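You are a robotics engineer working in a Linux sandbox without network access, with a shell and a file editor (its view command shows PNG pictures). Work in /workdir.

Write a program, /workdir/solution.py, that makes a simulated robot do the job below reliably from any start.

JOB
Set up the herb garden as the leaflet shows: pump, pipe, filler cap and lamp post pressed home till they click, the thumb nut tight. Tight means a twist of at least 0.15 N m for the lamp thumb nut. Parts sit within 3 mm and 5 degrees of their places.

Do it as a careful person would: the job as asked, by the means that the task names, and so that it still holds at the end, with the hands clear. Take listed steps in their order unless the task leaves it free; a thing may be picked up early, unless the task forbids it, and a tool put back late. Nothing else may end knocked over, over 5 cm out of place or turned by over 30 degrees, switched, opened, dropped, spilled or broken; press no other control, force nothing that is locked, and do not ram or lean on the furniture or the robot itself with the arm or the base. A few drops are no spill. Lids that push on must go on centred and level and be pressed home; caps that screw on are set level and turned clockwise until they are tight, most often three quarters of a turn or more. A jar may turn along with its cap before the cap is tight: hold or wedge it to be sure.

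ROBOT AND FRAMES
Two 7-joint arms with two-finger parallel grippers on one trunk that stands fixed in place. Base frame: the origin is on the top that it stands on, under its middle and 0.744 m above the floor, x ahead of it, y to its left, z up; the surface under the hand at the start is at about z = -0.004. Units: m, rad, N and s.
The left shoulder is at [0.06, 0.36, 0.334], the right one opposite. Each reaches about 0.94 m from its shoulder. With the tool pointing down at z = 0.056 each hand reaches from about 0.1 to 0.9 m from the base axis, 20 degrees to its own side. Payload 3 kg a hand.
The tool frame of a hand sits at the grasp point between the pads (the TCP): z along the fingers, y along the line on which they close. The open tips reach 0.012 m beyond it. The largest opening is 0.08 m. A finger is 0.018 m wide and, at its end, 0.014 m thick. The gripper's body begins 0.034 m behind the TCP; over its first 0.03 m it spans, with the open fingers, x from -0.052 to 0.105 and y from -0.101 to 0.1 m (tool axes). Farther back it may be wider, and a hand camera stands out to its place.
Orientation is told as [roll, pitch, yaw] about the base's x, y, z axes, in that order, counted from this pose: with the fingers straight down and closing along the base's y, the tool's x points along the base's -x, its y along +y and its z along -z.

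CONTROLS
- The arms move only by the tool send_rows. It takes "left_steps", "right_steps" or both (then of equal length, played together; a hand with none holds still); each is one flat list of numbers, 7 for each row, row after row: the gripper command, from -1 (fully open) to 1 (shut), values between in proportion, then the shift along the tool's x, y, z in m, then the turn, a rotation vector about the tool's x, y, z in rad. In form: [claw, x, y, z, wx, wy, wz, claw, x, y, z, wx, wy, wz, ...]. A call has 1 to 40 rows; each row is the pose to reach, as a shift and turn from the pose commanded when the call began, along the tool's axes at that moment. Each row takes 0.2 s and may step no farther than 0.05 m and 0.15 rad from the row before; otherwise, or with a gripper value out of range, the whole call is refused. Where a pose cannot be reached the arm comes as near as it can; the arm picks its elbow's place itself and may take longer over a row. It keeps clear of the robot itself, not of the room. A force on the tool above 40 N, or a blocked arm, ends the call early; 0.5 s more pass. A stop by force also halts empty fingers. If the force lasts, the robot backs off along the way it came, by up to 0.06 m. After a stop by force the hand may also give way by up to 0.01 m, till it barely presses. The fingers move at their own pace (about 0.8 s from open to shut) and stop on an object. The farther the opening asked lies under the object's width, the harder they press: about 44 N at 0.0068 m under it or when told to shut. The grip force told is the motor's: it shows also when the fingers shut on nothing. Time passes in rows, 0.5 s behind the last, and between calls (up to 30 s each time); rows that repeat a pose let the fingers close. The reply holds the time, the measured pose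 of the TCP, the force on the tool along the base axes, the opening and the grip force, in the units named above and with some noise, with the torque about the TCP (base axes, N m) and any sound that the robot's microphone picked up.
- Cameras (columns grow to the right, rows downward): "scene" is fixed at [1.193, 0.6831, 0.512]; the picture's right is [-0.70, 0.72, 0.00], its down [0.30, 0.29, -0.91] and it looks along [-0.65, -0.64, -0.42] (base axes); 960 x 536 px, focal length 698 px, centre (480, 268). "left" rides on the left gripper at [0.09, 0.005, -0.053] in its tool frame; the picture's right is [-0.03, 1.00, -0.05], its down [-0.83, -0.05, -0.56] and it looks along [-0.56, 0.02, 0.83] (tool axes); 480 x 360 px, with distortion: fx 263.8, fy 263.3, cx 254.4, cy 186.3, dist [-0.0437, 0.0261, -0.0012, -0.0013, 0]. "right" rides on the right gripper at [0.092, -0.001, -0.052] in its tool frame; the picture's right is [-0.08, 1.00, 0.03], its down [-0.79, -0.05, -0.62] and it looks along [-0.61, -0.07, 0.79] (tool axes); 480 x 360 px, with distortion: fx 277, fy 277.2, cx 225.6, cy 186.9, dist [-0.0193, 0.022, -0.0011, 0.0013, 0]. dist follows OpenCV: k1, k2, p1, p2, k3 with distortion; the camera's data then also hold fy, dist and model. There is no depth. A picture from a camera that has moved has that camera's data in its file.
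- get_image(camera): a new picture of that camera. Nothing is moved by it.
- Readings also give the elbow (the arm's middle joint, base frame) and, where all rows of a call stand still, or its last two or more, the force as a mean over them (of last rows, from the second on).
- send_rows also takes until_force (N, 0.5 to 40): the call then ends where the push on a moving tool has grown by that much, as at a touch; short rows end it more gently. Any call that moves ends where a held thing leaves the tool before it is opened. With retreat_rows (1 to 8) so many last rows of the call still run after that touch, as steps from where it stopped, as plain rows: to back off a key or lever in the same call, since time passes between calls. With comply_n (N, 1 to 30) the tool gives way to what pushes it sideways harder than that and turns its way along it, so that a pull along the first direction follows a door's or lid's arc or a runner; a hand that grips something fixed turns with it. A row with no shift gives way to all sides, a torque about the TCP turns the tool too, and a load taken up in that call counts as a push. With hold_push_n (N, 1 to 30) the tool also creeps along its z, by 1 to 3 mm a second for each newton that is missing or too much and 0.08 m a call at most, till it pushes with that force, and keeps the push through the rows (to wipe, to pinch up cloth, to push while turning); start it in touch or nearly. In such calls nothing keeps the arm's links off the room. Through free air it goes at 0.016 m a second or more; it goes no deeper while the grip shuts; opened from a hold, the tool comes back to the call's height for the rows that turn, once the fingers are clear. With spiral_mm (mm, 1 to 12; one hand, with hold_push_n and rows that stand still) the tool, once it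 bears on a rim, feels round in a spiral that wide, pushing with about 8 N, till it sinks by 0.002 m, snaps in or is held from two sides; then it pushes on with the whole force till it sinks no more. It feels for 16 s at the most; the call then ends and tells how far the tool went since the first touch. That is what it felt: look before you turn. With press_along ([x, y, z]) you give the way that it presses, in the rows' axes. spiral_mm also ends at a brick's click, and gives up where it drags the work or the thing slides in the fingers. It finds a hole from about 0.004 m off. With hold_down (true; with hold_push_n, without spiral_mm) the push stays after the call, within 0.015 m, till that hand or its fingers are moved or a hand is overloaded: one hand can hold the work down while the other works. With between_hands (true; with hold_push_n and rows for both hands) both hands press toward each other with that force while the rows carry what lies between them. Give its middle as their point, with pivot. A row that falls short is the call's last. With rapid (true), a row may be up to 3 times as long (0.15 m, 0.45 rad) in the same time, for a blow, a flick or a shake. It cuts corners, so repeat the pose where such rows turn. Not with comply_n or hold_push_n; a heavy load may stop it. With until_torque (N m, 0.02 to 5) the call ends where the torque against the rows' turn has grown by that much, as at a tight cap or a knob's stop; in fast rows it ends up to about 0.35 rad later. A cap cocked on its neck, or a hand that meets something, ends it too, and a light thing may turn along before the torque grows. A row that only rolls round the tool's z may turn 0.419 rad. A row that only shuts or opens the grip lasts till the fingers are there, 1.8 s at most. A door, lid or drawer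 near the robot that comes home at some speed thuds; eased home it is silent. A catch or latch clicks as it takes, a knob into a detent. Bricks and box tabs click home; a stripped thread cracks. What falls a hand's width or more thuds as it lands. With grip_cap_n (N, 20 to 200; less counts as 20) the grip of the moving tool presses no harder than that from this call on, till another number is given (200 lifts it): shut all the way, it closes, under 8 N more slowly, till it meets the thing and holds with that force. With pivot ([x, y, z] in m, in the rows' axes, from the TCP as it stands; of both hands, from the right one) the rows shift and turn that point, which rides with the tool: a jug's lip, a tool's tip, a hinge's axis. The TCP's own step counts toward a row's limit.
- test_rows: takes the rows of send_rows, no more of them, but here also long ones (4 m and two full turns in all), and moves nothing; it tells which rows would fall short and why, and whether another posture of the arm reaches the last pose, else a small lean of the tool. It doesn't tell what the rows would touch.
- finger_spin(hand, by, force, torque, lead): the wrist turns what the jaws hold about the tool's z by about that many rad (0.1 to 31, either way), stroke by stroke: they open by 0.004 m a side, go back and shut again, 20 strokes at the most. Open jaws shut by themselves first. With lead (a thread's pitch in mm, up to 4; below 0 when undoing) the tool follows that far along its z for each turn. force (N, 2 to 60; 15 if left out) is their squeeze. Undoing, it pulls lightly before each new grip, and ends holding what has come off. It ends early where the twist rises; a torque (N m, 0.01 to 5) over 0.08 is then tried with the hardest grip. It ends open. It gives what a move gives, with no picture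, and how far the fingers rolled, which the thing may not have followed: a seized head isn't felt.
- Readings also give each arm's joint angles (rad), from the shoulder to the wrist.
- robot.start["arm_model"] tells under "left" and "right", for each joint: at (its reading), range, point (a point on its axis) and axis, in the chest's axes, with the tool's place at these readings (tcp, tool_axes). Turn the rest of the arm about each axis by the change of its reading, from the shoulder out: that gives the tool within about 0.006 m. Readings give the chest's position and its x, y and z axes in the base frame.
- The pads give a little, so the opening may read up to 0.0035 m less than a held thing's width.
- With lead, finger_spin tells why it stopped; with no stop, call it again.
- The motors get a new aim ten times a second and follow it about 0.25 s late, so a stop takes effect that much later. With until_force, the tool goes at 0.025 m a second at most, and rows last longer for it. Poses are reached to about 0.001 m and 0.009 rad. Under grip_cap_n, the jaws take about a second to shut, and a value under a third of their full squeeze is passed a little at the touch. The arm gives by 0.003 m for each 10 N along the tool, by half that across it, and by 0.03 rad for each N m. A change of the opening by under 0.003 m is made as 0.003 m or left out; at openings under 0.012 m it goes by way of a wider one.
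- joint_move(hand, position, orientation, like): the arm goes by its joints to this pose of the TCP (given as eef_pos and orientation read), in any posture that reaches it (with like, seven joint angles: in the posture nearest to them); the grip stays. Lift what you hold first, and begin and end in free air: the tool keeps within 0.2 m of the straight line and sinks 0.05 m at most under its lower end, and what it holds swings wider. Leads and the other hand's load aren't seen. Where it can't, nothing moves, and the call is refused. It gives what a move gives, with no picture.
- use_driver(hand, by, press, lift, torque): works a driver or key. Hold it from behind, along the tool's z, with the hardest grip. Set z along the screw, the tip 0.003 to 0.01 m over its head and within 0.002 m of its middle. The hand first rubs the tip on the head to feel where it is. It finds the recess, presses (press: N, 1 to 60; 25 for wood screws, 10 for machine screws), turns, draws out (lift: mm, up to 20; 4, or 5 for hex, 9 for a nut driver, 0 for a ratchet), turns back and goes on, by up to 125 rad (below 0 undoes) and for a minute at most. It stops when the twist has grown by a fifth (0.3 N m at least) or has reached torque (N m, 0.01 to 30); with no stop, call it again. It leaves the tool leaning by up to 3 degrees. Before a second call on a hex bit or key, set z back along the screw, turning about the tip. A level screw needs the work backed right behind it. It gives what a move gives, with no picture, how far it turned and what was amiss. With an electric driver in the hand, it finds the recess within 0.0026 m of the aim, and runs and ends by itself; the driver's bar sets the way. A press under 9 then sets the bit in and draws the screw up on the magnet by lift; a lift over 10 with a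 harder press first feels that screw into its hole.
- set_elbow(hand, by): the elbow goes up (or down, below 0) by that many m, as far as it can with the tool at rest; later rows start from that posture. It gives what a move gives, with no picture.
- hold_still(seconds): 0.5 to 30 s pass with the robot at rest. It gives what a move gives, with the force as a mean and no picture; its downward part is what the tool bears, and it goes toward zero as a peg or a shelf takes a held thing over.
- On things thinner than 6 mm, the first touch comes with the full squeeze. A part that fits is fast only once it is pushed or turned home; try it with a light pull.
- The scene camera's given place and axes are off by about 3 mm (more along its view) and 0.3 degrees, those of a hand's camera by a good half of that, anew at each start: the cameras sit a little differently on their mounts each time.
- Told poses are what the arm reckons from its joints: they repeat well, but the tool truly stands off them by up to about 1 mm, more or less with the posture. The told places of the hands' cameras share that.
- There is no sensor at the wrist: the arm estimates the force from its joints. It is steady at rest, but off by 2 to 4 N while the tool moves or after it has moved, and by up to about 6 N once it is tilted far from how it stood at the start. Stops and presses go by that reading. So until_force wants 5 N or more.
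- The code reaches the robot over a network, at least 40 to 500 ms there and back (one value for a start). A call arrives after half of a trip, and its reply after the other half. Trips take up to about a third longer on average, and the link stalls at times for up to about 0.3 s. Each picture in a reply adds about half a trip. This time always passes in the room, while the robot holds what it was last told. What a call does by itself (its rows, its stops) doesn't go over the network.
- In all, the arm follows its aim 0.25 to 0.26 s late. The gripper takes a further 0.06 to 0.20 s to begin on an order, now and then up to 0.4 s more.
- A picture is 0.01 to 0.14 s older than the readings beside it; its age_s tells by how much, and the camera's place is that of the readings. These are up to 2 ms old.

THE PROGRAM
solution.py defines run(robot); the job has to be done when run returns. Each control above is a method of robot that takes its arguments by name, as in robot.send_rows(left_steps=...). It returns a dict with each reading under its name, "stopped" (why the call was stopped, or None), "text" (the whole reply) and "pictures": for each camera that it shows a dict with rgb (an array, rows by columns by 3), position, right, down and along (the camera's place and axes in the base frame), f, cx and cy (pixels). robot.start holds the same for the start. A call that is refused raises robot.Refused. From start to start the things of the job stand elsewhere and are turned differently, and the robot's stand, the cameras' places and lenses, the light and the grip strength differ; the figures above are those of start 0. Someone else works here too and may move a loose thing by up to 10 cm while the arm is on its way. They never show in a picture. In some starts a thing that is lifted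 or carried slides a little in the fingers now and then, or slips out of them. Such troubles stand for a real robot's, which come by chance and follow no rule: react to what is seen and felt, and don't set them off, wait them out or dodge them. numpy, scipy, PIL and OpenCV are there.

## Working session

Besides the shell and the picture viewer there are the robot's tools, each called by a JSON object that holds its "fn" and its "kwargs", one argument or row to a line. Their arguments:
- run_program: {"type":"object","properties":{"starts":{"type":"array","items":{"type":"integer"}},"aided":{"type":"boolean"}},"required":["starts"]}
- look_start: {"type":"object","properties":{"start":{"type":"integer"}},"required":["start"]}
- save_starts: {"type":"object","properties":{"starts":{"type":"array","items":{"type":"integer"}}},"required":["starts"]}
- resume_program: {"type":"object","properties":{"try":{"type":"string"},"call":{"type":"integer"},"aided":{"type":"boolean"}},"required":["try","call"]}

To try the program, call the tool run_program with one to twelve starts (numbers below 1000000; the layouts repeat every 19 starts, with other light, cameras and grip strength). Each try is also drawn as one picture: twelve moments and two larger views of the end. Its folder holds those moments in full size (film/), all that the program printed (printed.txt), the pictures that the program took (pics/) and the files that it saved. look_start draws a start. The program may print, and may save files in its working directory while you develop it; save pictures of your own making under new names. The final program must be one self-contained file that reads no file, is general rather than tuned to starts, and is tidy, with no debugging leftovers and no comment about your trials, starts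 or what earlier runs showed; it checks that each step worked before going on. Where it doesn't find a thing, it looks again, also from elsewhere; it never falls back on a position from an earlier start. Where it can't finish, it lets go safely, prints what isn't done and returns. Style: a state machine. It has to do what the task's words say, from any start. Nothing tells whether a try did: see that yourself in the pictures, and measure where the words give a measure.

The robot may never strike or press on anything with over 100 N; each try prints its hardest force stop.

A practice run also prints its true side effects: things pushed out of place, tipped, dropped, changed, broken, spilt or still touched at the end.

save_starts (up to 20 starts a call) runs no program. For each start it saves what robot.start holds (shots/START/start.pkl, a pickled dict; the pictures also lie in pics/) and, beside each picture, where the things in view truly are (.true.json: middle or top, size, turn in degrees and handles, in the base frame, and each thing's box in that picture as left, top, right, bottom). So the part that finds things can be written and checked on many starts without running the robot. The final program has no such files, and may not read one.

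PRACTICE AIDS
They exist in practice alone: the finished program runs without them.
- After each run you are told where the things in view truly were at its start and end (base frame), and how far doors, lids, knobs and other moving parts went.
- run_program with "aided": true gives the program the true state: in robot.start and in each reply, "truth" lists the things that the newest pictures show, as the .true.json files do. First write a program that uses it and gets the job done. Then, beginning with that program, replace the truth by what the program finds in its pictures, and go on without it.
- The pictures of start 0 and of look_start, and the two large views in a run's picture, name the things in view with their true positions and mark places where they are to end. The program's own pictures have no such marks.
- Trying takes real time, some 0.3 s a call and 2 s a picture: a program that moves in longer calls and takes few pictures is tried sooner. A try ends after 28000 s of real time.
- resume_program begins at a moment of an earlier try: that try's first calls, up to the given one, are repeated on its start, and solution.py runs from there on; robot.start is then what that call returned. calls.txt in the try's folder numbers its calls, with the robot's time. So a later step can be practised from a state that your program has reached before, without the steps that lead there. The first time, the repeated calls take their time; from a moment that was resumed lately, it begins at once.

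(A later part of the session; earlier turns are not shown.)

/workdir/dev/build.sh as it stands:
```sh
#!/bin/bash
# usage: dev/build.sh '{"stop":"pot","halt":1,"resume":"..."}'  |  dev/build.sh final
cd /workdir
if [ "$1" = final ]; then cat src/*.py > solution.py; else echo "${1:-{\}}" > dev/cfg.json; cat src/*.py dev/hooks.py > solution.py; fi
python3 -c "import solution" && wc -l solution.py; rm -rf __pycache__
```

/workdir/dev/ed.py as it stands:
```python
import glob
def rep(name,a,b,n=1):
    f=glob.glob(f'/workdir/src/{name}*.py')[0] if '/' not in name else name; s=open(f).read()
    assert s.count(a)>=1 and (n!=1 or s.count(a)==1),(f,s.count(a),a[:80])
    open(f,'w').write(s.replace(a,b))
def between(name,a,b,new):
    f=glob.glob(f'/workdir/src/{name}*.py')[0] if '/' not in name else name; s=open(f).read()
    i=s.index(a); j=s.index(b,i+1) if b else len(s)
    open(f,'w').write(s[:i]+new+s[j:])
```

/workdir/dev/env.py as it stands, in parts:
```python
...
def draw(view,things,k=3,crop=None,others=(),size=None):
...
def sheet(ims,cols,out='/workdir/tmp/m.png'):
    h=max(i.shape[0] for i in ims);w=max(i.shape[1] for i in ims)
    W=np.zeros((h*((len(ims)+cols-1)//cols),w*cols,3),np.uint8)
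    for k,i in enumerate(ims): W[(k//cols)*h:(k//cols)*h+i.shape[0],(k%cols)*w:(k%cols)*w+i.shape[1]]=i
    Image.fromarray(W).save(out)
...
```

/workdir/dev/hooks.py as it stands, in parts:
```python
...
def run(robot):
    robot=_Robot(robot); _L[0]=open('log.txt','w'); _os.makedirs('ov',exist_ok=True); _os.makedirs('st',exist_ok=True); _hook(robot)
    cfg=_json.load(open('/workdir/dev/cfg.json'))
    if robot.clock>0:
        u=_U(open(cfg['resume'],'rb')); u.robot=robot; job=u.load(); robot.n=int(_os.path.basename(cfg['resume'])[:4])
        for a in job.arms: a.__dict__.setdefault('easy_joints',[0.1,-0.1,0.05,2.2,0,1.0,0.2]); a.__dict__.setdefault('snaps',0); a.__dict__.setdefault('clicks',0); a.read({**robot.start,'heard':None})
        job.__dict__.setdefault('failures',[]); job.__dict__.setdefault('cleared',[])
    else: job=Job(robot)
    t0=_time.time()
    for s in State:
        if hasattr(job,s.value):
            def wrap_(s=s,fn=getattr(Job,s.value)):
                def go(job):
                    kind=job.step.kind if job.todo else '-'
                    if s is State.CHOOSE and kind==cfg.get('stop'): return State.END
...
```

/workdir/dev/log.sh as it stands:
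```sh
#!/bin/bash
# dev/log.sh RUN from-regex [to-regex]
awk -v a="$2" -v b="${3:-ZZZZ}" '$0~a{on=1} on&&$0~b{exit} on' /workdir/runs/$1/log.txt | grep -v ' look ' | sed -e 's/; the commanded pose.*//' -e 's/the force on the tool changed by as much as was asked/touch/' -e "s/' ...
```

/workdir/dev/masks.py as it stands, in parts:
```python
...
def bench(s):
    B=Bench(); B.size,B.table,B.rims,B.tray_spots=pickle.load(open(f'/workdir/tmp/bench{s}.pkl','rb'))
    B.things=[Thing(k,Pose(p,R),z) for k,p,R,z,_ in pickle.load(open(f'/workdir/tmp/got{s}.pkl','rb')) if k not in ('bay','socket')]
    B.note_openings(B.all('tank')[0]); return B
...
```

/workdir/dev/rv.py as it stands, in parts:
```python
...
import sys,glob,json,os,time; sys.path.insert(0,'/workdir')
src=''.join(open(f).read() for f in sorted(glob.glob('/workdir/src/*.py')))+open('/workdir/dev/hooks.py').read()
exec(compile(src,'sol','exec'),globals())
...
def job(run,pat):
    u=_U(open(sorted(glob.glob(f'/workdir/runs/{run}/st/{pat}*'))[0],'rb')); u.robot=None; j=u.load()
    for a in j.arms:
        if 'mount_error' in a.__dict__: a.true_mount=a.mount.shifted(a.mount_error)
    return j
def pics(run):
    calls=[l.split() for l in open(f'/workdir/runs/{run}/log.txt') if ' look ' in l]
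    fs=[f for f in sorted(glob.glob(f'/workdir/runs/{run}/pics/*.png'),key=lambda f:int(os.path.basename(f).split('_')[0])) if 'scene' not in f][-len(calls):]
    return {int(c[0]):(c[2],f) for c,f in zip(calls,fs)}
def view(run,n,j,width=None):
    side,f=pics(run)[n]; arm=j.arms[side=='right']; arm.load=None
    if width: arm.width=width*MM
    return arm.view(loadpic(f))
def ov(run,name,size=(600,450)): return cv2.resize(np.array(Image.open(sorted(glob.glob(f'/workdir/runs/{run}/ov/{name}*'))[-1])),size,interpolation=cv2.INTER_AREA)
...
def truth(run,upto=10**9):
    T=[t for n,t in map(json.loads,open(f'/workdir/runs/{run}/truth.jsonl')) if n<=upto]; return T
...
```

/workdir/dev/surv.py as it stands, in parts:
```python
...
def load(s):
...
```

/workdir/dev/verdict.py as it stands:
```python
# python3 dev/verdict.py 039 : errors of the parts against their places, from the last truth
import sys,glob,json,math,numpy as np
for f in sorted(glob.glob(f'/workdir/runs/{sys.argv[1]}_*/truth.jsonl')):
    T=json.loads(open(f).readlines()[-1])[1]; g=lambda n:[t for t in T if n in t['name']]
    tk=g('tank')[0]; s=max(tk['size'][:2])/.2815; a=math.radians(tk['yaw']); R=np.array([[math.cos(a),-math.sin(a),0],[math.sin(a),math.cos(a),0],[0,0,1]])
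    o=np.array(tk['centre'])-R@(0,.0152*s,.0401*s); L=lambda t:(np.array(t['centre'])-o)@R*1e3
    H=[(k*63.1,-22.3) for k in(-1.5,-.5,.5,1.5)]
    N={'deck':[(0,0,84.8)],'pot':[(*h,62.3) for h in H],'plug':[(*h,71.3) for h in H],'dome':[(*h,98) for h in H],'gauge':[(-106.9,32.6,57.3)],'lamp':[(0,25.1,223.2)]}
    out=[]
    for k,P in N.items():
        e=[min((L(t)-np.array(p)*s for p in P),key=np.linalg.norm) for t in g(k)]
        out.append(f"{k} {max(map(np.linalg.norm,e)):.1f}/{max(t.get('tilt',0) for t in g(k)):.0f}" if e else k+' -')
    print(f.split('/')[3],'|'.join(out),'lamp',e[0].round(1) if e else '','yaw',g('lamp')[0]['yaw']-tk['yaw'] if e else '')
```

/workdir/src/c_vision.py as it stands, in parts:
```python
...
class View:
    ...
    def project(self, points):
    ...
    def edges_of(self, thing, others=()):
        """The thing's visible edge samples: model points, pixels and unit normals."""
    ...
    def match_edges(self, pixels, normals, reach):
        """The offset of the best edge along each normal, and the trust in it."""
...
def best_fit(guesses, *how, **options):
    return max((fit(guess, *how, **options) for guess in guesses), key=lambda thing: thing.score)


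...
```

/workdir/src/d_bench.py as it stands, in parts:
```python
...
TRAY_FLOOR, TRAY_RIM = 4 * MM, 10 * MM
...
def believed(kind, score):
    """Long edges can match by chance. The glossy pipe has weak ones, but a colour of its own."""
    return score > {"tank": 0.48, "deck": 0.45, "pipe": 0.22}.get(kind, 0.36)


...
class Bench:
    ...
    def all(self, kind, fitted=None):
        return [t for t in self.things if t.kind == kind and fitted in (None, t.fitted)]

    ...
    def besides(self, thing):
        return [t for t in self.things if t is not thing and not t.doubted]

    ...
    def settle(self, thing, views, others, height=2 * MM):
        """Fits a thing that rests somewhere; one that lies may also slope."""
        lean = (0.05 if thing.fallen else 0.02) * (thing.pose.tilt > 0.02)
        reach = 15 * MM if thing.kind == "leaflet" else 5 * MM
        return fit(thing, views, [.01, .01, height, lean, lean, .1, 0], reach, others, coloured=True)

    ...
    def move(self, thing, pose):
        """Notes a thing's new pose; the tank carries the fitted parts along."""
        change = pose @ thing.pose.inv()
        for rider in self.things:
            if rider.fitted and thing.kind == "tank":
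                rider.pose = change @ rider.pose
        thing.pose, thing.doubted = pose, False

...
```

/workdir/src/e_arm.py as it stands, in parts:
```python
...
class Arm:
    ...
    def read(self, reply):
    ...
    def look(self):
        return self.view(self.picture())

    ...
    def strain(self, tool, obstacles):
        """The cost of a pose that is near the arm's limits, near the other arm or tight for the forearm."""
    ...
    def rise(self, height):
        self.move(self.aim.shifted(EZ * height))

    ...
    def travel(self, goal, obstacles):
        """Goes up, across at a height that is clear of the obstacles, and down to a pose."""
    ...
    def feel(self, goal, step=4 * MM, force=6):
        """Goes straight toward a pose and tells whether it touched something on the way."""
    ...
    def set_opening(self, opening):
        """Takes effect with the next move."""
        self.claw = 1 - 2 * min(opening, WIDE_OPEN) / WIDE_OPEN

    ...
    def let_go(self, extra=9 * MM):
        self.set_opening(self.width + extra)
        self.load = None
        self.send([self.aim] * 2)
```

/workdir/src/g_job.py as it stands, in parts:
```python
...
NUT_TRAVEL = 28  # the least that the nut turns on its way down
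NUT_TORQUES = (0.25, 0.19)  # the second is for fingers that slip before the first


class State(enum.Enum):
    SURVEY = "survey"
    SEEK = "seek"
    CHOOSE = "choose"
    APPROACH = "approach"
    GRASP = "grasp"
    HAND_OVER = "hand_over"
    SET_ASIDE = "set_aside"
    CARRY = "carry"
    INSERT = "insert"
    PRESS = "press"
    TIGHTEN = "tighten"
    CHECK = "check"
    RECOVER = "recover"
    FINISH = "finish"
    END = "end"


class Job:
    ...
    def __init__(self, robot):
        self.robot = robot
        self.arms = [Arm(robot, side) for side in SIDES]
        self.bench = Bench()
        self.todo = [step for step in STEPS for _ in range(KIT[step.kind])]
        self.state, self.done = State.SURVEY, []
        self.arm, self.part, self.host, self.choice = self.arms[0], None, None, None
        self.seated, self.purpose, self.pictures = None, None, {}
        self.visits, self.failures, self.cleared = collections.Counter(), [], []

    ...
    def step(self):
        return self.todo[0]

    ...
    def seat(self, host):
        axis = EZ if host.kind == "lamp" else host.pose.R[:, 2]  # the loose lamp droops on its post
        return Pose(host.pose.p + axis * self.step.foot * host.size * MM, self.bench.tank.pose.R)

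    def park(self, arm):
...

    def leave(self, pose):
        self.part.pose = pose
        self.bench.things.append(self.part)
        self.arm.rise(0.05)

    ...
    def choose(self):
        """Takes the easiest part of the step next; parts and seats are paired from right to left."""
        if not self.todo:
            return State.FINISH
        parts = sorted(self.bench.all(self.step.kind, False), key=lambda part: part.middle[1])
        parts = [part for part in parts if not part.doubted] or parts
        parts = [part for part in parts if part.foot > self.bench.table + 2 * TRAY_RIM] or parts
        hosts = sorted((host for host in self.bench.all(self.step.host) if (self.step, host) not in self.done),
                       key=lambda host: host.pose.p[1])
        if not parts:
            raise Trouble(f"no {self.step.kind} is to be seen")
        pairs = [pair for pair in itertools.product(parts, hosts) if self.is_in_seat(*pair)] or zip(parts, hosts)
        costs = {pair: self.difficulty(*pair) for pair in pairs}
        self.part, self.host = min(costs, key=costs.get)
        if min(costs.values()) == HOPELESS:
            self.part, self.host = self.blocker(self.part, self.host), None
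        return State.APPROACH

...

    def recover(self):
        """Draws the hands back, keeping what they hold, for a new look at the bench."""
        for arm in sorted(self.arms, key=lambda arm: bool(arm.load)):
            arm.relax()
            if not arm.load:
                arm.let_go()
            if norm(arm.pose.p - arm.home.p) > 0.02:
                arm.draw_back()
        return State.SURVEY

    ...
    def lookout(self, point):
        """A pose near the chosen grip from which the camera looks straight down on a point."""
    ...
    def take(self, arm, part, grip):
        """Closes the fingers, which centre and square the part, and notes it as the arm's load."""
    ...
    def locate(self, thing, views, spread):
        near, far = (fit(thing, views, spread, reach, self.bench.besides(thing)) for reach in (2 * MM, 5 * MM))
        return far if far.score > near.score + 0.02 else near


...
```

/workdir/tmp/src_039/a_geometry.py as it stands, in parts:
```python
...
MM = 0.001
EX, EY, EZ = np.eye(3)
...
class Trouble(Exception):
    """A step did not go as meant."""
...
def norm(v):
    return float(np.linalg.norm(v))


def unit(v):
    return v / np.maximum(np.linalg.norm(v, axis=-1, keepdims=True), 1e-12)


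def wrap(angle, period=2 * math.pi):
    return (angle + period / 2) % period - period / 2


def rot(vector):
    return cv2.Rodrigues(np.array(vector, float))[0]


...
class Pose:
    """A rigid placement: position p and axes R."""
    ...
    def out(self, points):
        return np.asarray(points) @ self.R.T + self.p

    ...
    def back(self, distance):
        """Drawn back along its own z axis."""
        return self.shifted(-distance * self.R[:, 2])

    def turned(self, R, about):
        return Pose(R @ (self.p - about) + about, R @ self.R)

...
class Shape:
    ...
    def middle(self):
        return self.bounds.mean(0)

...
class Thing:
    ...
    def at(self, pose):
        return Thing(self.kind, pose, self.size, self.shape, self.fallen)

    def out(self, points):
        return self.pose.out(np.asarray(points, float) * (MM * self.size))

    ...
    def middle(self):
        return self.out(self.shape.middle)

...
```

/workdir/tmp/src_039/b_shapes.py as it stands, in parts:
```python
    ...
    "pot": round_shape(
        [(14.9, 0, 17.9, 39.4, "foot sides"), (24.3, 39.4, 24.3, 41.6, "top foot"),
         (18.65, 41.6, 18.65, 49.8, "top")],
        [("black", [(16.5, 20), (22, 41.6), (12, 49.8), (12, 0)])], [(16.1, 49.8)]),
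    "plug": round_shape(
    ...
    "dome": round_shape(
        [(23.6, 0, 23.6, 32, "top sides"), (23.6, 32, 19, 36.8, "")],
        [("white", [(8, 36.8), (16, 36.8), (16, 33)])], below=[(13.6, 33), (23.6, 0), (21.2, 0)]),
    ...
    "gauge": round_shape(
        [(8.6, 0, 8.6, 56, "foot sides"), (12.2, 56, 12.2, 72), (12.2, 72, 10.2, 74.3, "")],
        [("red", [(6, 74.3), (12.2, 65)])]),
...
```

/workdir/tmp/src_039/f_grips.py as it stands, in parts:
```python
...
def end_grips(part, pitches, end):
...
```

```bash
cd /workdir && cat > tmp/t2.py <<'E'
exec(open('/workdir/dev/rv.py').read())
for kind in ('pot','plug','dome','gauge'):
  rows=[]
  for f in sorted(glob.glob('/workdir/runs/039_*/truth.jsonl')):
    r=f.split('/')[3]; A=[json.loads(l) for l in open(f)]
    for st in sorted(glob.glob(f'/workdir/runs/{r}/st/*grasp_{kind}*')):
        n=int(os.path.basename(st)[:4]); j=job(r,os.path.basename(st)); 
        if j.part.kind!=kind: continue
        R=j.arm.pose.R; p=j.part.middle
        T=[t for k,t in A if k<=n][-1]
        t=min((t for t in T if kind in t['name']),key=lambda t:norm((t['centre']-p)[:2]))
        e=(p-t['centre'])*1e3
        # insert state
        s2=[s for s in sorted(glob.glob(f'/workdir/runs/{r}/st/*insert_{kind}*')) if int(os.path.basename(s)[:4])>n]
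        if not s2 or int(os.path.basename(s2[0])[:4])>n+14: continue
        n2=int(os.path.basename(s2[0])[:4]); j2=job(r,os.path.basename(s2[0])); L=j2.arm.load.at(j2.arm.pose@j2.arm.load.pose)
        T=[t for k,t in A if k<=n2][-1]; t2=min((t for t in T if kind in t['name']),key=lambda t:norm((t['centre']-L.middle)))
        e2=(L.middle-t2['centre'])*1e3
        own=e@rot(EZ*math.radians(t.get('yaw',0)))
        rows.append(np.r_[(e@R)[:2],e[2],(e2@j2.arm.pose.R)[:2],e2[2],own[:2],j.arm.sign,j2.arm.load.middle[:2]*1e3])
  rows=np.array(rows); print(kind,len(rows),'est-true at pick (tool x,y,z) | at hover | own frame')
  for s in (1,-1):
    q=rows[rows[:,8]==s]
    if len(q): print('  ',s,len(q),np.median(q,0),q.std(0))
E
dev/py tmp/t2.py
```

```text
pot 44 est-true at pick (tool x,y,z) | at hover | own frame
   1 10 [ 0.58  0.14  0.96  0.3  -0.07  0.39  0.13  0.52  1.   -0.04 -0.15] [0.84 0.52 0.45 0.65 0.43 0.43 0.8  0.7  0.   2.21 0.09]
   -1 34 [ 1.06 -0.26  1.29  0.93  0.01  0.24 -0.24 -0.13 -1.    0.01 -0.02] [0.61 0.46 0.42 0.58 0.36 0.5  0.93 0.95 0.   1.72 0.12]
plug 44 est-true at pick (tool x,y,z) | at hover | own frame
   1 5 [ 0.3   0.16 -0.03  0.3   0.05  0.23 -0.02  0.22  1.   -0.12  0.09] [0.64 0.57 0.15 0.32 0.22 0.46 0.39 0.76 0.   1.09 0.16]
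   -1 39 [-0.02 -0.16  0.04  0.05 -0.06  0.51  0.1   0.05 -1.   -0.02  0.1 ] [0.92 0.49 0.91 0.81 0.37 0.96 0.53 0.89 0.   4.78 0.21]
dome 44 est-true at pick (tool x,y,z) | at hover | own frame
   1 9 [-0.6   0.01 -1.27 -0.09 -0.06 -1.14 -0.42  0.4   1.    0.13  0.01] [0.68 0.34 0.58 0.6  0.35 0.58 0.54 0.49 0.   0.4  0.05]
   -1 35 [-0.16 -0.16 -1.05 -0.18 -0.15 -1.25  0.02  0.14 -1.   -0.07 -0.02] [0.68 0.48 0.55 0.68 0.34 0.49 0.63 0.62 0.   0.94 0.06]
gauge 11 est-true at pick (tool x,y,z) | at hover | own frame
   1 5 [-0.7  -0.35  0.46 -0.56  0.09 -0.04  0.13  0.84  1.    0.14 -0.09] [0.3  0.25 0.53 0.61 0.44 0.37 0.14 0.51 0.   0.34 0.17]
   -1 6 [-0.62 -0.33 -0.6  -0.86  0.13 -0.65  0.24  0.64 -1.   -0.08  0.06] [0.46 0.56 0.86 0.26 0.58 0.35 0.64 0.54 0.   3.61 0.14]
```

```bash
cd /workdir && cat > tmp/t3.py <<'E'
exec(open('/workdir/dev/rv.py').read())
import pickle
D={}
for kind in ('pot','dome','gauge'):
  D[kind]=[]
  for f in sorted(glob.glob('/workdir/runs/039_*/truth.jsonl')+glob.glob('/workdir/runs/032_*/truth.jsonl')):
    r=f.split('/')[3]; A=[json.loads(l) for l in open(f)]; P=pics(r)
    for st in sorted(glob.glob(f'/workdir/runs/{r}/st/*grasp_{kind}*')):
        n=int(os.path.basename(st)[:4]); j=job(r,os.path.basename(st)); 
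        if j.part.kind!=kind or j.part.pose.tilt>.05: continue
        p=j.part.middle; T=[t for k,t in A if k<=n][-1]
        t=min((t for t in T if kind in t['name']),key=lambda t:norm((t['centre']-p)[:2]))
        ns=sorted(k for k in P if k<=n)[-2:]
        D[kind].append((r,os.path.basename(st),ns,t))
pickle.dump(D,open('tmp/picks.pkl','wb'))
r,st,ns,t=D['pot'][40]; j=job(r,st); v=view(r,ns[1],j,j.choice.opening*1e3)
true=j.part.at(Pose((*t['centre'][:2],t['foot_top_z'][0])))
sheet([draw(v,[j.part],5,size=(700,800)),draw(v,[true],5,size=(700,800))],2); print(r,t,j.part.pose.p,j.part.size)
E
dev/py tmp/t3.py
```

```text
039_start77 {'name': 'net pot', 'centre': [0.637, 0.048, 0.027], 'size': [0.052, 0.05, 0.052], 'yaw': -5.0, 'tilt': 0, 'foot_top_z': [0.001, 0.053]} [0.64 0.05 0.  ] 1.0450788050365514
```

View /workdir/tmp/m.png

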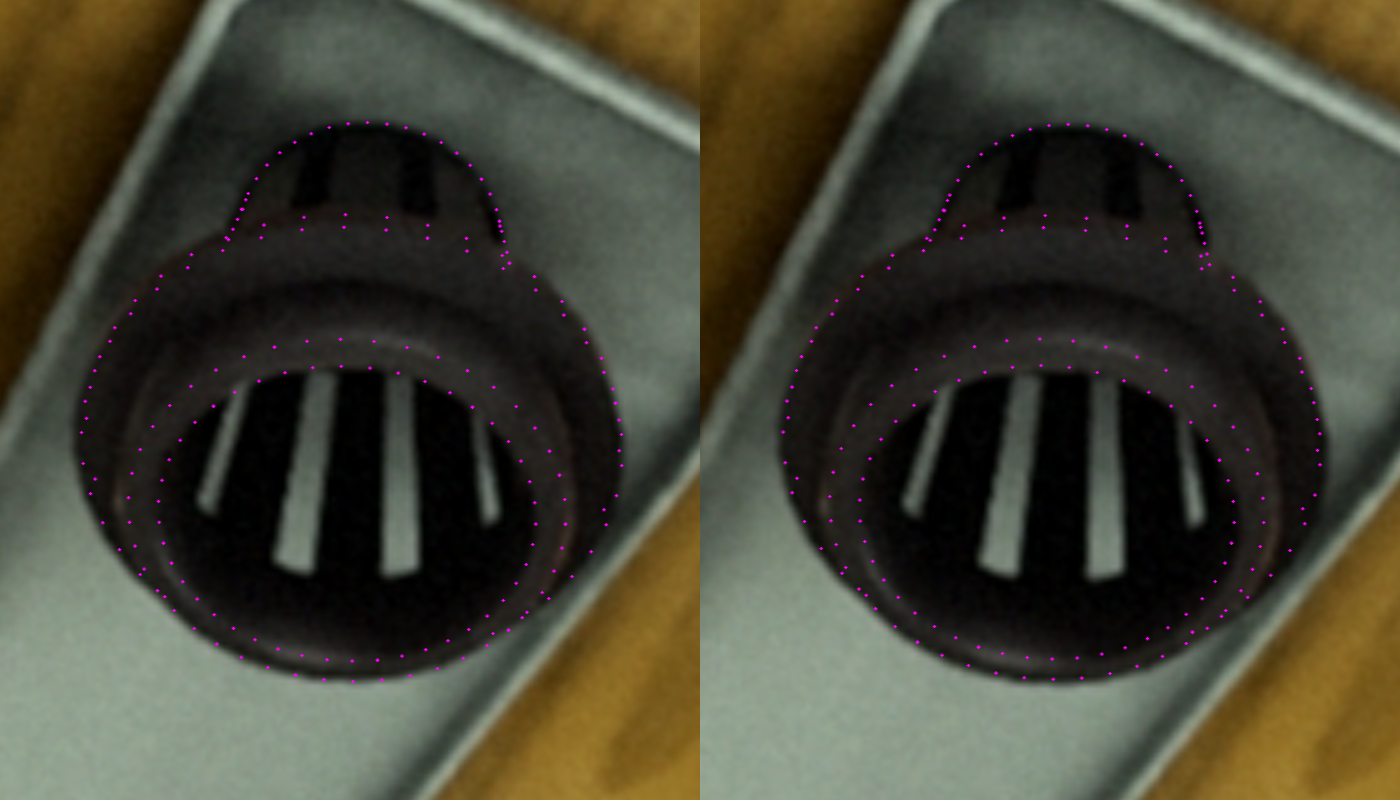

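```bash
cd /workdir && cat > tmp/t4.py <<'E'
exec(open('/workdir/dev/rv.py').read())
import pickle
D=pickle.load(open('tmp/picks.pkl','rb'))
for kind in D:
  R=collections.defaultdict(list)
  for r,st,ns,t in D[kind]:
    j=job(r,st); true=j.part.at(Pose((*t['centre'][:2],t['foot_top_z'][0]))); oth=j.bench.besides(j.part)
    for n,w in zip(ns,(60,j.choice.opening*1e3)):
        v=view(r,n,j,w); loc,px,nm=v.edges_of(true,oth)
        if len(loc)<4: continue
        g,tr=v.match_edges(px,nm,3.); P=true.out(loc); rad=unit(loc*(1,1,0))
        J=np.stack([((v.project(P+1e-5*a)-px)*nm).sum(1)*100 for a in (rad,EZ)],1)
        for l,a,b,c in zip(loc,J,g,tr): R[round(math.hypot(*l[:2]),1),round(l[2],1)].append((*a,b,c))
  print(kind,np.mean([np.diff(t['foot_top_z'])[0]/job(r,st).bench.size for r,st,ns,t in D[kind]]))
  side=[]
  for k,q in sorted(R.items(),key=lambda x:x[0][1]):
    q=np.array(q); x=np.zeros(2)
    for _ in range(8):
        w=q[:,3]/(1+((q[:,2]-q[:,:2]@x)/1.2)**2); x=np.linalg.solve(q[:,:2].T@(q[:,:2]*w[:,None])+np.eye(2)*2,q[:,:2].T@(w*q[:,2]))
    if len(q)>4.2*len(D[kind]): print('  ',k,len(q),'dr,dz',x,'trust',q[:,3].mean().round(2))
    else: side.append(x[0])
  print('  sides',np.array(side))
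E
dev/py tmp/t4.py
```

```text
pot 0.04983998033685585
   (14.9, np.float64(0.0)) 2500 dr,dz [0.83 0.75] trust 0.49
   (24.3, np.float64(39.4)) 4251 dr,dz [0.66 0.81] trust 0.5
   (24.3, np.float64(41.6)) 6106 dr,dz [ 0.63 -0.46] trust 0.5
   (18.6, np.float64(49.8)) 6776 dr,dz [ 0.03 -0.5 ] trust 0.56
   (16.1, np.float64(49.8)) 6776 dr,dz [0.18 0.04] trust 0.6
  sides [0.61 0.57 0.56 0.63 0.56 0.54 0.42 0.48 0.44 0.19]
dome 0.03773467647630789
   (23.6, np.float64(32.0)) 6052 dr,dz [-0.01 -0.26] trust 0.58
  sides [-0.11 -0.12 -0.18 -0.25 -0.3  -0.47 -0.51 -0.53 -0.42 -0.32 -0.34 -0.42 -0.36 -0.22 -0.11 -0.07]
gauge 0.07432488462652932
   (8.6, np.float64(0.0)) 448 dr,dz [-0.06  0.81] trust 0.33
   (12.2, np.float64(56.0)) 697 dr,dz [-0.24  0.4 ] trust 0.61
   (12.2, np.float64(72.0)) 1275 dr,dz [-0.06  0.45] trust 0.48
  sides [ 0.06  0.1   0.08  0.09  0.11  0.12  0.14  0.16  0.1   0.08  0.14  0.21  0.26  0.08  0.   -0.19 -0.22 -0.15 -0.09 -0.13 -0.14 -0.07 -0.14]
```

```bash
cd /workdir && cat > tmp/p.py <<'E'
exec(open('/workdir/dev/ed.py').read())
rep('b','''[(14.9, 0, 17.9, 39.4, "foot sides"), (24.3, 39.4, 24.3, 41.6, "top foot"),
         (18.65, 41.6, 18.65, 49.8, "top")],
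        [("black", [(16.5, 20), (22, 41.6), (12, 49.8), (12, 0)])], [(16.1, 49.8)]),''','''[(15.3, 0, 18.5, 39.8, "foot sides"), (24.9, 39.8, 24.9, 41.3, "top foot"),
         (18.7, 41.3, 18.7, 49.5, "top")],
        [("black", [(17, 20), (22, 41.3), (12, 49.5), (12, 0)])], [(16.3, 49.7)]),''')
rep('b','[(23.6, 0, 23.6, 32, "top sides"), (23.6, 32, 19, 36.8, "")]','[(23.4, 0, 23.5, 31.8, "top sides"), (23.5, 31.8, 19, 36.8, "")]')
rep('b','(12.2, 56, 12.2, 72), (12.2, 72, 10.2, 74.3, "")]','(12, 56.3, 12.2, 72.4), (12.2, 72.4, 10.2, 74.3, "")]')
E
python3 tmp/p.py; cat > tmp/t5.py <<'E'
exec(open('/workdir/dev/rv.py').read())
import pickle
D=pickle.load(open('tmp/picks.pkl','rb'))
for kind in D:
  E=[]
  for r,st,ns,t in D[kind]:
    j=job(r,st); oth=j.bench.besides(j.part); vs=[view(r,n,j,w) for n,w in zip(ns,(60,j.choice.opening*1e3))]
    p=j.part.at(Pose((*j.part.pose.p[:2],j.bench.table+TRAY_FLOOR))) if kind!='gauge' else j.part
    p=j.bench.settle(p,vs[:1],oth,.3*MM); p=j.bench.settle(p,vs,oth,1*MM)
    e=(p.pose.p-(*t['centre'][:2],t['foot_top_z'][0]))*1e3; E.append(np.r_[(e@j.arm.pose.R)[:2],e[2],p.score])
  print(kind,len(E),np.median(E,0),np.std(E,0))
E
dev/py tmp/t5.py
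```

```text
pot 77 [ 0.31 -0.01  0.46  0.77] [0.65 0.5  0.48 0.05]
dome 72 [ 0.21 -0.03  0.17  0.73] [0.69 0.47 0.89 0.06]
gauge 18 [-0.25 -0.01 -0.24  0.74] [0.52 0.53 0.74 0.08]
```

```bash
cd /workdir && dev/log.sh 032_start75 '^INSERT nut' | cut -c1-260; echo; dev/log.sh 039_start78 '^INSERT nut' | cut -c1-260; cat > tmp/t6.py <<'E'
import glob,json
for f in sorted(glob.glob('/workdir/runs/03[1-9]_*/truth.jsonl')):
    A=[json.loads(l) for l in open(f)]; out=[]
    for n,T in A[-9:]:
        g=lambda s:[t for t in T if s in t['name']]
        if g('lamp') and g('tank') and g('lamp')[0]['centre'][2]>.15: out.append(f"{(g('lamp')[0]['yaw']-g('tank')[0]['yaw']+180)%360-180:.0f}/{g('tank')[0]['yaw']:.0f}")
    if out: print(f.split('/')[3],round(max(g('tank')[0]['size'][:2])/.2815,2),*out[-7:])
E
python3 tmp/t6.py
```

```text
INSERT nut call 500 t828 wall1647
    seated(615.1,-16.0,244.4) polar(-0.60,0.67,0.24,0.00,0.00,-0.13) seat(615.2,-15.9,230.8)
  501 t830 L n3  p(614.8,-16.0,261.5) F(0,0,-0) w27.8 g30
  502 t832 L n8 {uf: 6} p(615.1,-16.7,254.5) F(-1,0,1) w27.8 g30 >> stopped in row 8: touch
  503 t834 L n3 {uf: 8} p(615.0,-16.3,254.6) F(-1,0,2) w27.8 g31 >> stopped in row 3: touch
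  504 t835 L n3 {uf: 11} p(615.1,-16.3,254.4) F(-4,-1,8) w27.8 g30
  505 t836 L n2 {uf: 11} p(615.0,-16.6,254.1) F(-4,-0,12) w27.8 g30
  506 t837 L n9 {uf: 11} p(614.6,-16.7,250.3) F(-4,-1,-0) w27.4 g30 >> stopped in row 3: touch
TIGHTEN nut call 506 t837 wall1693
  507 t901 Lfinger_spin n0 {by: 25, torque: 0.25, lead: 1.25} p(614.1,-17.0,246.8) F(0,0,-1) w43.7 g0.2 >> fingers rolled: 18.5 strokes: 7
  508 t902 Ljoint_move n0  p(614.1,-17.0,246.8) F(0,0,-1) w43.7 g0
  509 t963 Lfinger_spin n0 {by: np.float64(16.240382643317858), torque: 0.25, lead: 1.25} p(613.9,-16.7,244.4) F(1,-0,-1) w42.5 g0 >> fingers rolled: 15.708 strokes: 6
  510 t964 Ljoint_move n0  p(613.9,-16.6,244.4) F(1,-0,-1) w42.5 g0
  511 t991 Lfinger_spin n0 {by: np.float64(4.176666853533128), torque: 0.25, lead: 1.25} p(613.7,-17.5,243.3) F(1,1,-1) w43.3 g0.1 >> fingers rolled: 4.171 strokes: 3
  512 t992 Ljoint_move n0  p(613.7,-17.5,243.4) F(1,1,-1) w43.3 g0.1
  513 t1019 Lfinger_spin n0 {by: 4.0, torque: 0.25, lead: 1.25} p(614.0,-16.8,243.2) F(0,-1,-0) w42.2 g0.2 >> fingers rolled: 3.526 strokes: 4 stopped: the twist at the wrist rose to the torque asked for
  514 t1020 Ljoint_move n0  p(614.0,-16.9,243.2) F(0,-1,-0) w42.2 g0.1
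CHECK nut call 514 t1020 wall2339
  515 t1022 L n2  p(614.0,-16.8,243.1) F(0,-1,-0) w48.1 g0
  516 t1023 L n4  p(613.9,-16.7,293.7) F(0,0,-1) w48.1 g0.1
    fit check nut s0.63 d(0.6,0.6,0) a(0,0,0) -> p(614.6,-16.2,230.8)
CHOOSE - call 517 t1023 wall2342
FINISH - call 517 t1023 wall2342
  518 t1028 L n15  p(440.7,579.1,309.5) F(1,0,-1) w48.1 g0

INSERT nut call 499 t1010 wall2563
    seated(429.6,-114.3,232.9) polar(-0.91,0.60,0.23,0.00,0.00,-0.19) seat(429.6,-114.2,216.1)
  500 t1012 L n3  p(429.9,-114.2,249.4) F(-1,-0,1) w25.7 g38
  501 t1015 L n8 {uf: 6} p(429.9,-115.1,241.7) F(0,1,3) w25.7 g39 >> stopped in row 8: touch
  502 t1017 L n3 {uf: 8} p(429.6,-115.0,241.9) F(0,-1,7) w25.7 g39
  503 t1018 L n1 {uf: 8} p(429.7,-115.1,241.7) F(0,-3,10) w25.7 g39
  504 t1020 L n9 {uf: 8} p(429.8,-115.4,237.1) F(2,-3,2) w25.7 g39 >> stopped in row 4: touch
TIGHTEN nut call 504 t1020 wall2606
  505 t1084 Lfinger_spin n0 {by: 25.0, torque: 0.25, lead: 1.25} p(429.6,-114.9,233.8) F(0,2,-1) w40.6 g0 >> fingers rolled: 18.675 strokes: 7
  506 t1085 Ljoint_move n0  p(429.6,-114.9,233.8) F(0,2,-0) w40.6 g0.2
  507 t1134 Lfinger_spin n0 {by: 9.643180010971184, torque: 0.25, lead: 1.25} p(429.8,-114.6,232.0) F(1,0,2) w40.8 g0.1 >> fingers rolled: 9.634 strokes: 5
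  508 t1135 Ljoint_move n0  p(429.8,-114.6,232.0) F(1,0,2) w40.8 g0
  509 t1162 Lfinger_spin n0 {by: 5.0, torque: 0.25, lead: 1.25} p(430.1,-114.3,231.4) F(-2,1,-0) w40.8 g0.1 >> fingers rolled: 4.171 strokes: 4 stopped: the twist at the wrist rose to the torque asked for
  510 t1164 Ljoint_move n0  p(430.0,-114.3,231.4) F(-2,1,-0) w40.8 g0.1
CHECK nut call 510 t1164 wall3133
  511 t1165 L n2  p(430.0,-114.4,231.3) F(-2,1,-0) w46.7 g0
  512 t1167 L n4  p(430.1,-113.6,282.0) F(2,1,0) w46.7 g0
    fit check nut s0.67 d(-0.2,0.2,0) a(0,0,0) -> p(429.9,-114.0,216.1)
CHOOSE - call 513 t1167 wall3138
FINISH - call 513 t1167 wall3138
  514 t1172 L n16  p(439.1,579.9,309.8) F(1,0,2) w46.7 g0.1
031_start21 0.94 0/87 0/87 0/87 0/87 0/87 0/87 -1/87
031_start22 0.98 0/100 0/100 0/100 0/100 0/100 0/100 0/99
031_start24 0.99 0/125 0/125 0/125 0/125 0/125 0/125 -1/125
031_start52 1.04 0/83 0/83 0/83 0/83 0/83 0/83 0/83
031_start61 0.92 1/73 0/73 0/73 0/73 0/73 0/73 -3/73
031_start67 1.04 1/108 0/108 0/108 0/108 0/108 0/108 0/108
032_start44 0.93 0/85 0/85 0/85 0/85 0/85 0/85 0/85
032_start45 0.93 179/-96 179/-96 179/-96 179/-96 179/-96 179/-96 179/-96
032_start46 0.97 0/89 0/89 0/89 0/89 0/89 0/89 0/89
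032_start47 0.97 -1/93 -1/93 -1/93 -1/93 -1/93 -1/93 -2/93
032_start49 0.97 0/-86 0/-86 0/-86 0/-86 0/-86 0/-86 -1/-86
032_start73 0.96 -1/74 -1/74 -1/74 -1/74 -1/74 -1/74 -1/74
032_start75 0.99 -1/-86 -1/-86 -1/-86 -1/-86 -1/-86 -1/-86 -5/-86
036_start45 0.93 -76/-96 -76/-96 -1/-96 -1/-96 -1/-96
038_start47 0.97 0/93 0/93 0/93 0/93 0/93 0/93 -1/93
039_start76 1.04 0/-81 0/-81 0/-81 0/-81 0/-81 0/-81 -1/-81
039_start77 1.04 0/84 0/84 0/84 0/84 0/84 0/84 -1/84
039_start78 0.94 0/87 0/87 0/87 0/87 0/87 0/87 -2/87
039_start79 0.98 0/100 -1/100 -1/100 -1/100 -1/100 -1/100 -2/100
039_start80 0.92 0/74 0/74 0/74 0/74 0/74 0/74 -1/73
039_start81 0.99 0/125 0/125 0/125 0/125 0/125 0/125 -1/125
039_start83 0.93 0/-96 0/-96 0/-96 0/-96 0/-96 0/-96 -1/-96
039_start88 1.02 0/88 0/88 0/88 0/88 0/88 0/88 0/87
039_start89 0.97 0/-78 0/-78 0/-78 0/-78 0/-78 0/-78 -1/-78
039_start92 0.96 0/74 0/74 0/74 0/74 0/74 0/74 -2/74
```

```bash
cd /workdir && cat > tmp/p.py <<'E'
exec(open('/workdir/dev/ed.py').read())
rep('g','''NUT_TORQUES = (0.25, 0.19)  # the second is for fingers that slip before the first
''','''NUT_TORQUES = (0.25, 0.19)  # the second is for fingers that slip before the first
LAMP_LEAD = 0.02  # the lamp is set so far anticlockwise, as the nut drags it along
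LAMP_ASKEW = 0.045  # beyond this angle it is turned back
''')
rep('g','''    CHECK = "check"
''','''    CHECK = "check"
    INSPECT = "inspect"
    ALIGN = "align"
''')
rep('g','''        return Pose(host.pose.p + axis * self.step.foot * host.size * MM, self.bench.tank.pose.R)
''','''        lead = rot(EZ * LAMP_LEAD * (self.step.kind == "lamp"))
        return Pose(host.pose.p + axis * self.step.foot * host.size * MM, self.bench.tank.pose.R @ lead)
''')
rep('g','''        if not self.todo:
            return State.FINISH
''','''        if not self.todo:
            return State.INSPECT
''')
rep('g','self.state, self.done = State.SURVEY, []','self.state, self.done, self.alignments = State.SURVEY, [], 0')
rep('g','''    def recover(self):
''','''    def inspect(self):
        """Measures from above how the lamp stands against the tank, now that the nut is tight."""
        arm, bench, lamp = self.arm, self.bench, self.host
        arm.travel(self.lookout(lamp.middle), bench.obstacles())
        views = [arm.look()]
        tank = self.locate(bench.tank, views, [.003, .003, 0, 0, 0, .02, 0])
        guesses = [lamp.at(Pose(lamp.pose.p, rot(EZ * yaw) @ tank.pose.R)) for yaw in np.linspace(-0.1, 0.04, 8)]
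        seen = best_fit(guesses, views, [.002, .002, .001, 0, 0, .02, 0], 3 * MM, bench.besides(lamp))
        if not believed(lamp.kind, seen.score):
            raise Trouble("the lamp is not to be seen on its post")
        bench.move(bench.tank, tank.pose)
        lamp.pose = seen.pose
        if abs(self.lamp_error()) < LAMP_ASKEW:
            return State.FINISH
        print(f"The lamp stands {abs(math.degrees(self.lamp_error())):.1f} degrees askew")
        return State.ALIGN if self.alignments < 2 else State.FINISH

    def align(self):
        """Turns the lamp back by its arm, and returns to the nut to try it again."""
        arm, lamp, obstacles = self.arm, self.host, self.bench.obstacles()
        self.alignments += 1
        grip = next(end_grips(lamp, [0], "top"))
        tool = min((lamp.pose @ grip.pose @ Pose(R=rot(EZ * spin)) for spin in (0, math.pi)),
                   key=lambda tool: arm.strain(tool, obstacles))
        arm.set_opening(grip.width + 20 * MM)
        arm.travel(tool.back(0.04), obstacles)
        arm.feel(tool)
        self.take(arm, lamp, grip)
        arm.load = None  # it stays on its post whatever happens
        arm.move(tool.turned(rot(EZ * (LAMP_LEAD - self.lamp_error())), lamp.pose.p))
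        arm.let_go(20 * MM)
        arm.rise(0.05)
        arm.travel(self.seated.back(0.03), obstacles)
        arm.feel(self.seated)
        self.bench.things.remove(self.part)
        self.todo.append(self.done.pop()[0])
        return State.TIGHTEN

    def recover(self):
''')
rep('g','''    def leave(self, pose):
''','''    def lamp_error(self):
        return wrap(self.bench.all("lamp")[0].pose.yaw - self.bench.tank.pose.yaw)

    def leave(self, pose):
''')
rep('/workdir/dev/hooks.py',"job.__dict__.setdefault('failures',[]);","job.__dict__.setdefault('failures',[]); job.__dict__.setdefault('alignments',0);")
E
python3 tmp/p.py; ls runs/032_start75/st | tail -4; dev/build.sh '{"halt":3,"resume":"/workdir/runs/032_start75/st/0517_choose_-.pkl"}'; tail -4 runs/032_start75/calls.txt
```

```text
0514_check_nut.pkl
0517_choose_-.pkl
0517_finish_-.pkl
0518_end.pkl
2213 solution.py
515 1021.5 s send_rows
516 1022.9 s send_rows
517 1023.0 s get_image
518 1027.6 s send_rows
```

{"fn": "resume_program", "kwargs": {
  "try": "032_start75",
  "call": 517,
  "aided": true
}}

```text
start 75: the program ran to its end; ended at 1068 s after 20 calls; force stops 0; side effects: none; picture: runs/040_start75/film.png
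truly, at the start (base frame, m): herb garden tank middle [0.55, -0.021, 0.037], turned -86.0 degrees; planting deck middle [0.669, -0.418, 0.015], turned 14.0 degrees; net pot middle [0.722, -0.098, 0.026], turned -45.0 degrees; seed plug middle [0.739, -0.233, 0.031]; sprouting dome middle [0.746, -0.297, 0.02], turned 28.0 degrees; net pot middle [0.679, -0.019, 0.026], turned -8.0 degrees; seed plug middle [0.683, -0.228, 0.031]; sprouting dome middle [0.65, 0.377, 0.02], turned 168.0 degrees; net pot middle [0.574, -0.338, 0.026], turned 128.0 degrees; seed plug middle [0.575, -0.265, 0.031]; sprouting dome middle [0.515, -0.348, 0.02], turned 131.0 degrees; net pot middle [0.648, 0.114, 0.026], turned 160.0 degrees; seed plug middle [0.43, -0.16, 0.027]; sprouting dome middle [0.69, 0.057, 0.02], turned 66.0 degrees; water gauge middle [0.675, 0.284, 0.038], turned -7.0 degrees; grow lamp middle [0.473, 0.359, 0.012], turned -52.0 degrees
truly, at the end (base frame, m): herb garden tank middle [0.55, -0.021, 0.037], turned -86.0 degrees; planting deck middle [0.536, -0.022, 0.081], turned -86.0 degrees; net pot middle [0.516, -0.056, 0.06], turned -71.0 degrees; seed plug middle [0.516, -0.056, 0.068]; sprouting dome middle [0.516, -0.056, 0.095], turned 61.0 degrees; net pot middle [0.512, 0.009, 0.06], turned 100.0 degrees; seed plug middle [0.512, 0.009, 0.068]; sprouting dome middle [0.508, 0.07, 0.095], turned 127.0 degrees; net pot middle [0.52, -0.118, 0.06], turned -138.0 degrees; seed plug middle [0.52, -0.118, 0.068]; sprouting dome middle [0.52, -0.119, 0.095], turned 166.0 degrees; net pot middle [0.507, 0.069, 0.06], turned 149.0 degrees; seed plug middle [0.508, 0.069, 0.068]; sprouting dome middle [0.512, 0.009, 0.095], turned 145.0 degrees; water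 gauge middle [0.562, 0.086, 0.054], turned 27.0 degrees; grow lamp middle [0.56, -0.021, 0.22], turned -86.0 degrees
The lamp stands 4.8 degrees askew
```

```bash
cd /workdir && dev/log.sh 040_start75 '^CHOOSE' | cut -c1-220; python3 dev/verdict.py 040; cat > tmp/t.py <<'E'
exec(open('/workdir/dev/rv.py').read())
fs=sorted(glob.glob('runs/040_start75/ov/*lamp*'))
sheet([ov('040_start75',os.path.basename(f)) for f in fs],2)
E
dev/py tmp/t.py
```

```text
CHOOSE - call 517 t1023 wall0
INSPECT - call 517 t1023 wall0
  519 t1027 L n14  p(611.8,14.0,351.2) F(1,-1,-1) w48.1 g0
    fit host tank s0.88 d(-0.3,-0.6,0) a(0,0,0.1) -> p(535.4,-21.5,-1.8)
    fit host tank s0.88 d(-0.3,-0.6,0) a(0,0,0.1) -> p(535.4,-21.5,-1.8)
    fit best lamp s0.82 d(-1.6,-1.1,-1.1) -> p(613.5,-16.9,209.6)
ALIGN - call 520 t1027 wall5
  521 t1030 L n9  p(583.6,-16.5,264.5) F(0,-0,-0) w44.0 g0.1
  522 t1032 L n10 {uf: 6} p(583.6,-16.4,224.0) F(1,1,0) w44.0 g0.1
  523 t1034 L n2 {grip_cap_n: 200} p(583.7,-16.4,224.2) F(1,1,0) w24.1 g30
  524 t1035 L n3  p(583.9,-19.4,224.4) F(2,0,-1) w24.1 g30
  525 t1037 L n2  p(583.9,-19.4,224.3) F(1,0,-1) w44.0 g0.2
  526 t1038 L n4  p(583.3,-19.3,274.8) F(1,1,-1) w44.0 g0
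  527 t1040 L n8  p(615.2,-15.9,273.9) F(-0,-0,-3) w44.0 g0
  528 t1043 L n8 {uf: 6} p(615.2,-16.2,244.3) F(0,1,0) w44.0 g0
TIGHTEN nut call 528 t1043 wall33
  529 t1056 Lfinger_spin n0 {by: 5.0, torque: 0.25, lead: 1.25} p(614.3,-16.9,244.3) F(1,1,-2) w43.3 g0.1 >> fingers rolled: 0.297 strokes: 2 stopped: the twist at the wrist rose to the torque asked for
  530 t1057 Ljoint_move n0  p(614.3,-17.0,244.3) F(1,1,-2) w43.3 g0.1
CHECK nut call 530 t1057 wall90
  531 t1058 L n2  p(614.3,-17.0,244.3) F(1,1,-2) w50.3 g0.1
  532 t1060 L n4  p(613.8,-17.2,294.5) F(-0,1,-1) w50.3 g0.1
    fit check nut s0.60 d(1.6,1.0,0) a(0,0,0) -> p(614.4,-17.0,229.7)
CHOOSE - call 533 t1060 wall93
INSPECT - call 533 t1060 wall93
  535 t1064 L n14  p(611.6,17.2,353.7) F(0,1,-0) w50.3 g0
    fit host tank s0.90 d(0.1,-0.1,0) a(0,0,-0.1) -> p(535.5,-21.5,-1.8)
    fit host tank s0.90 d(0.1,-0.1,0) a(0,0,-0.1) -> p(535.5,-21.5,-1.8)
    fit best lamp s0.78 d(0.1,-0.1,-0.1) -> p(613.6,-17.1,209.5)
FINISH - call 536 t1064 wall99
  537 t1068 L n15  p(440.3,580.4,309.5) F(1,0,-1) w50.3 g0.1
040_start75 deck 1.2/0|pot 2.1/0|plug 2.2/0|dome 2.0/0|gauge 2.2/0|lamp 1.1/0 lamp [0.7 0.1 0.9] yaw 0.0
```

View /workdir/tmp/m.png

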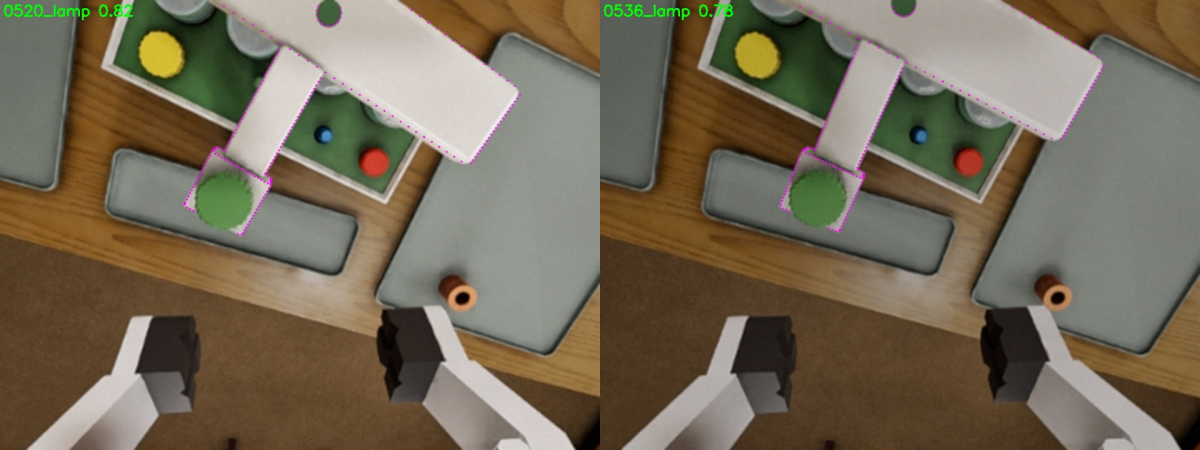

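```bash
cd /workdir && dev/build.sh '{"halt":5}' && rm -rf tmp/src_041 && cp -r src tmp/src_041
```

```text
2213 solution.py
```

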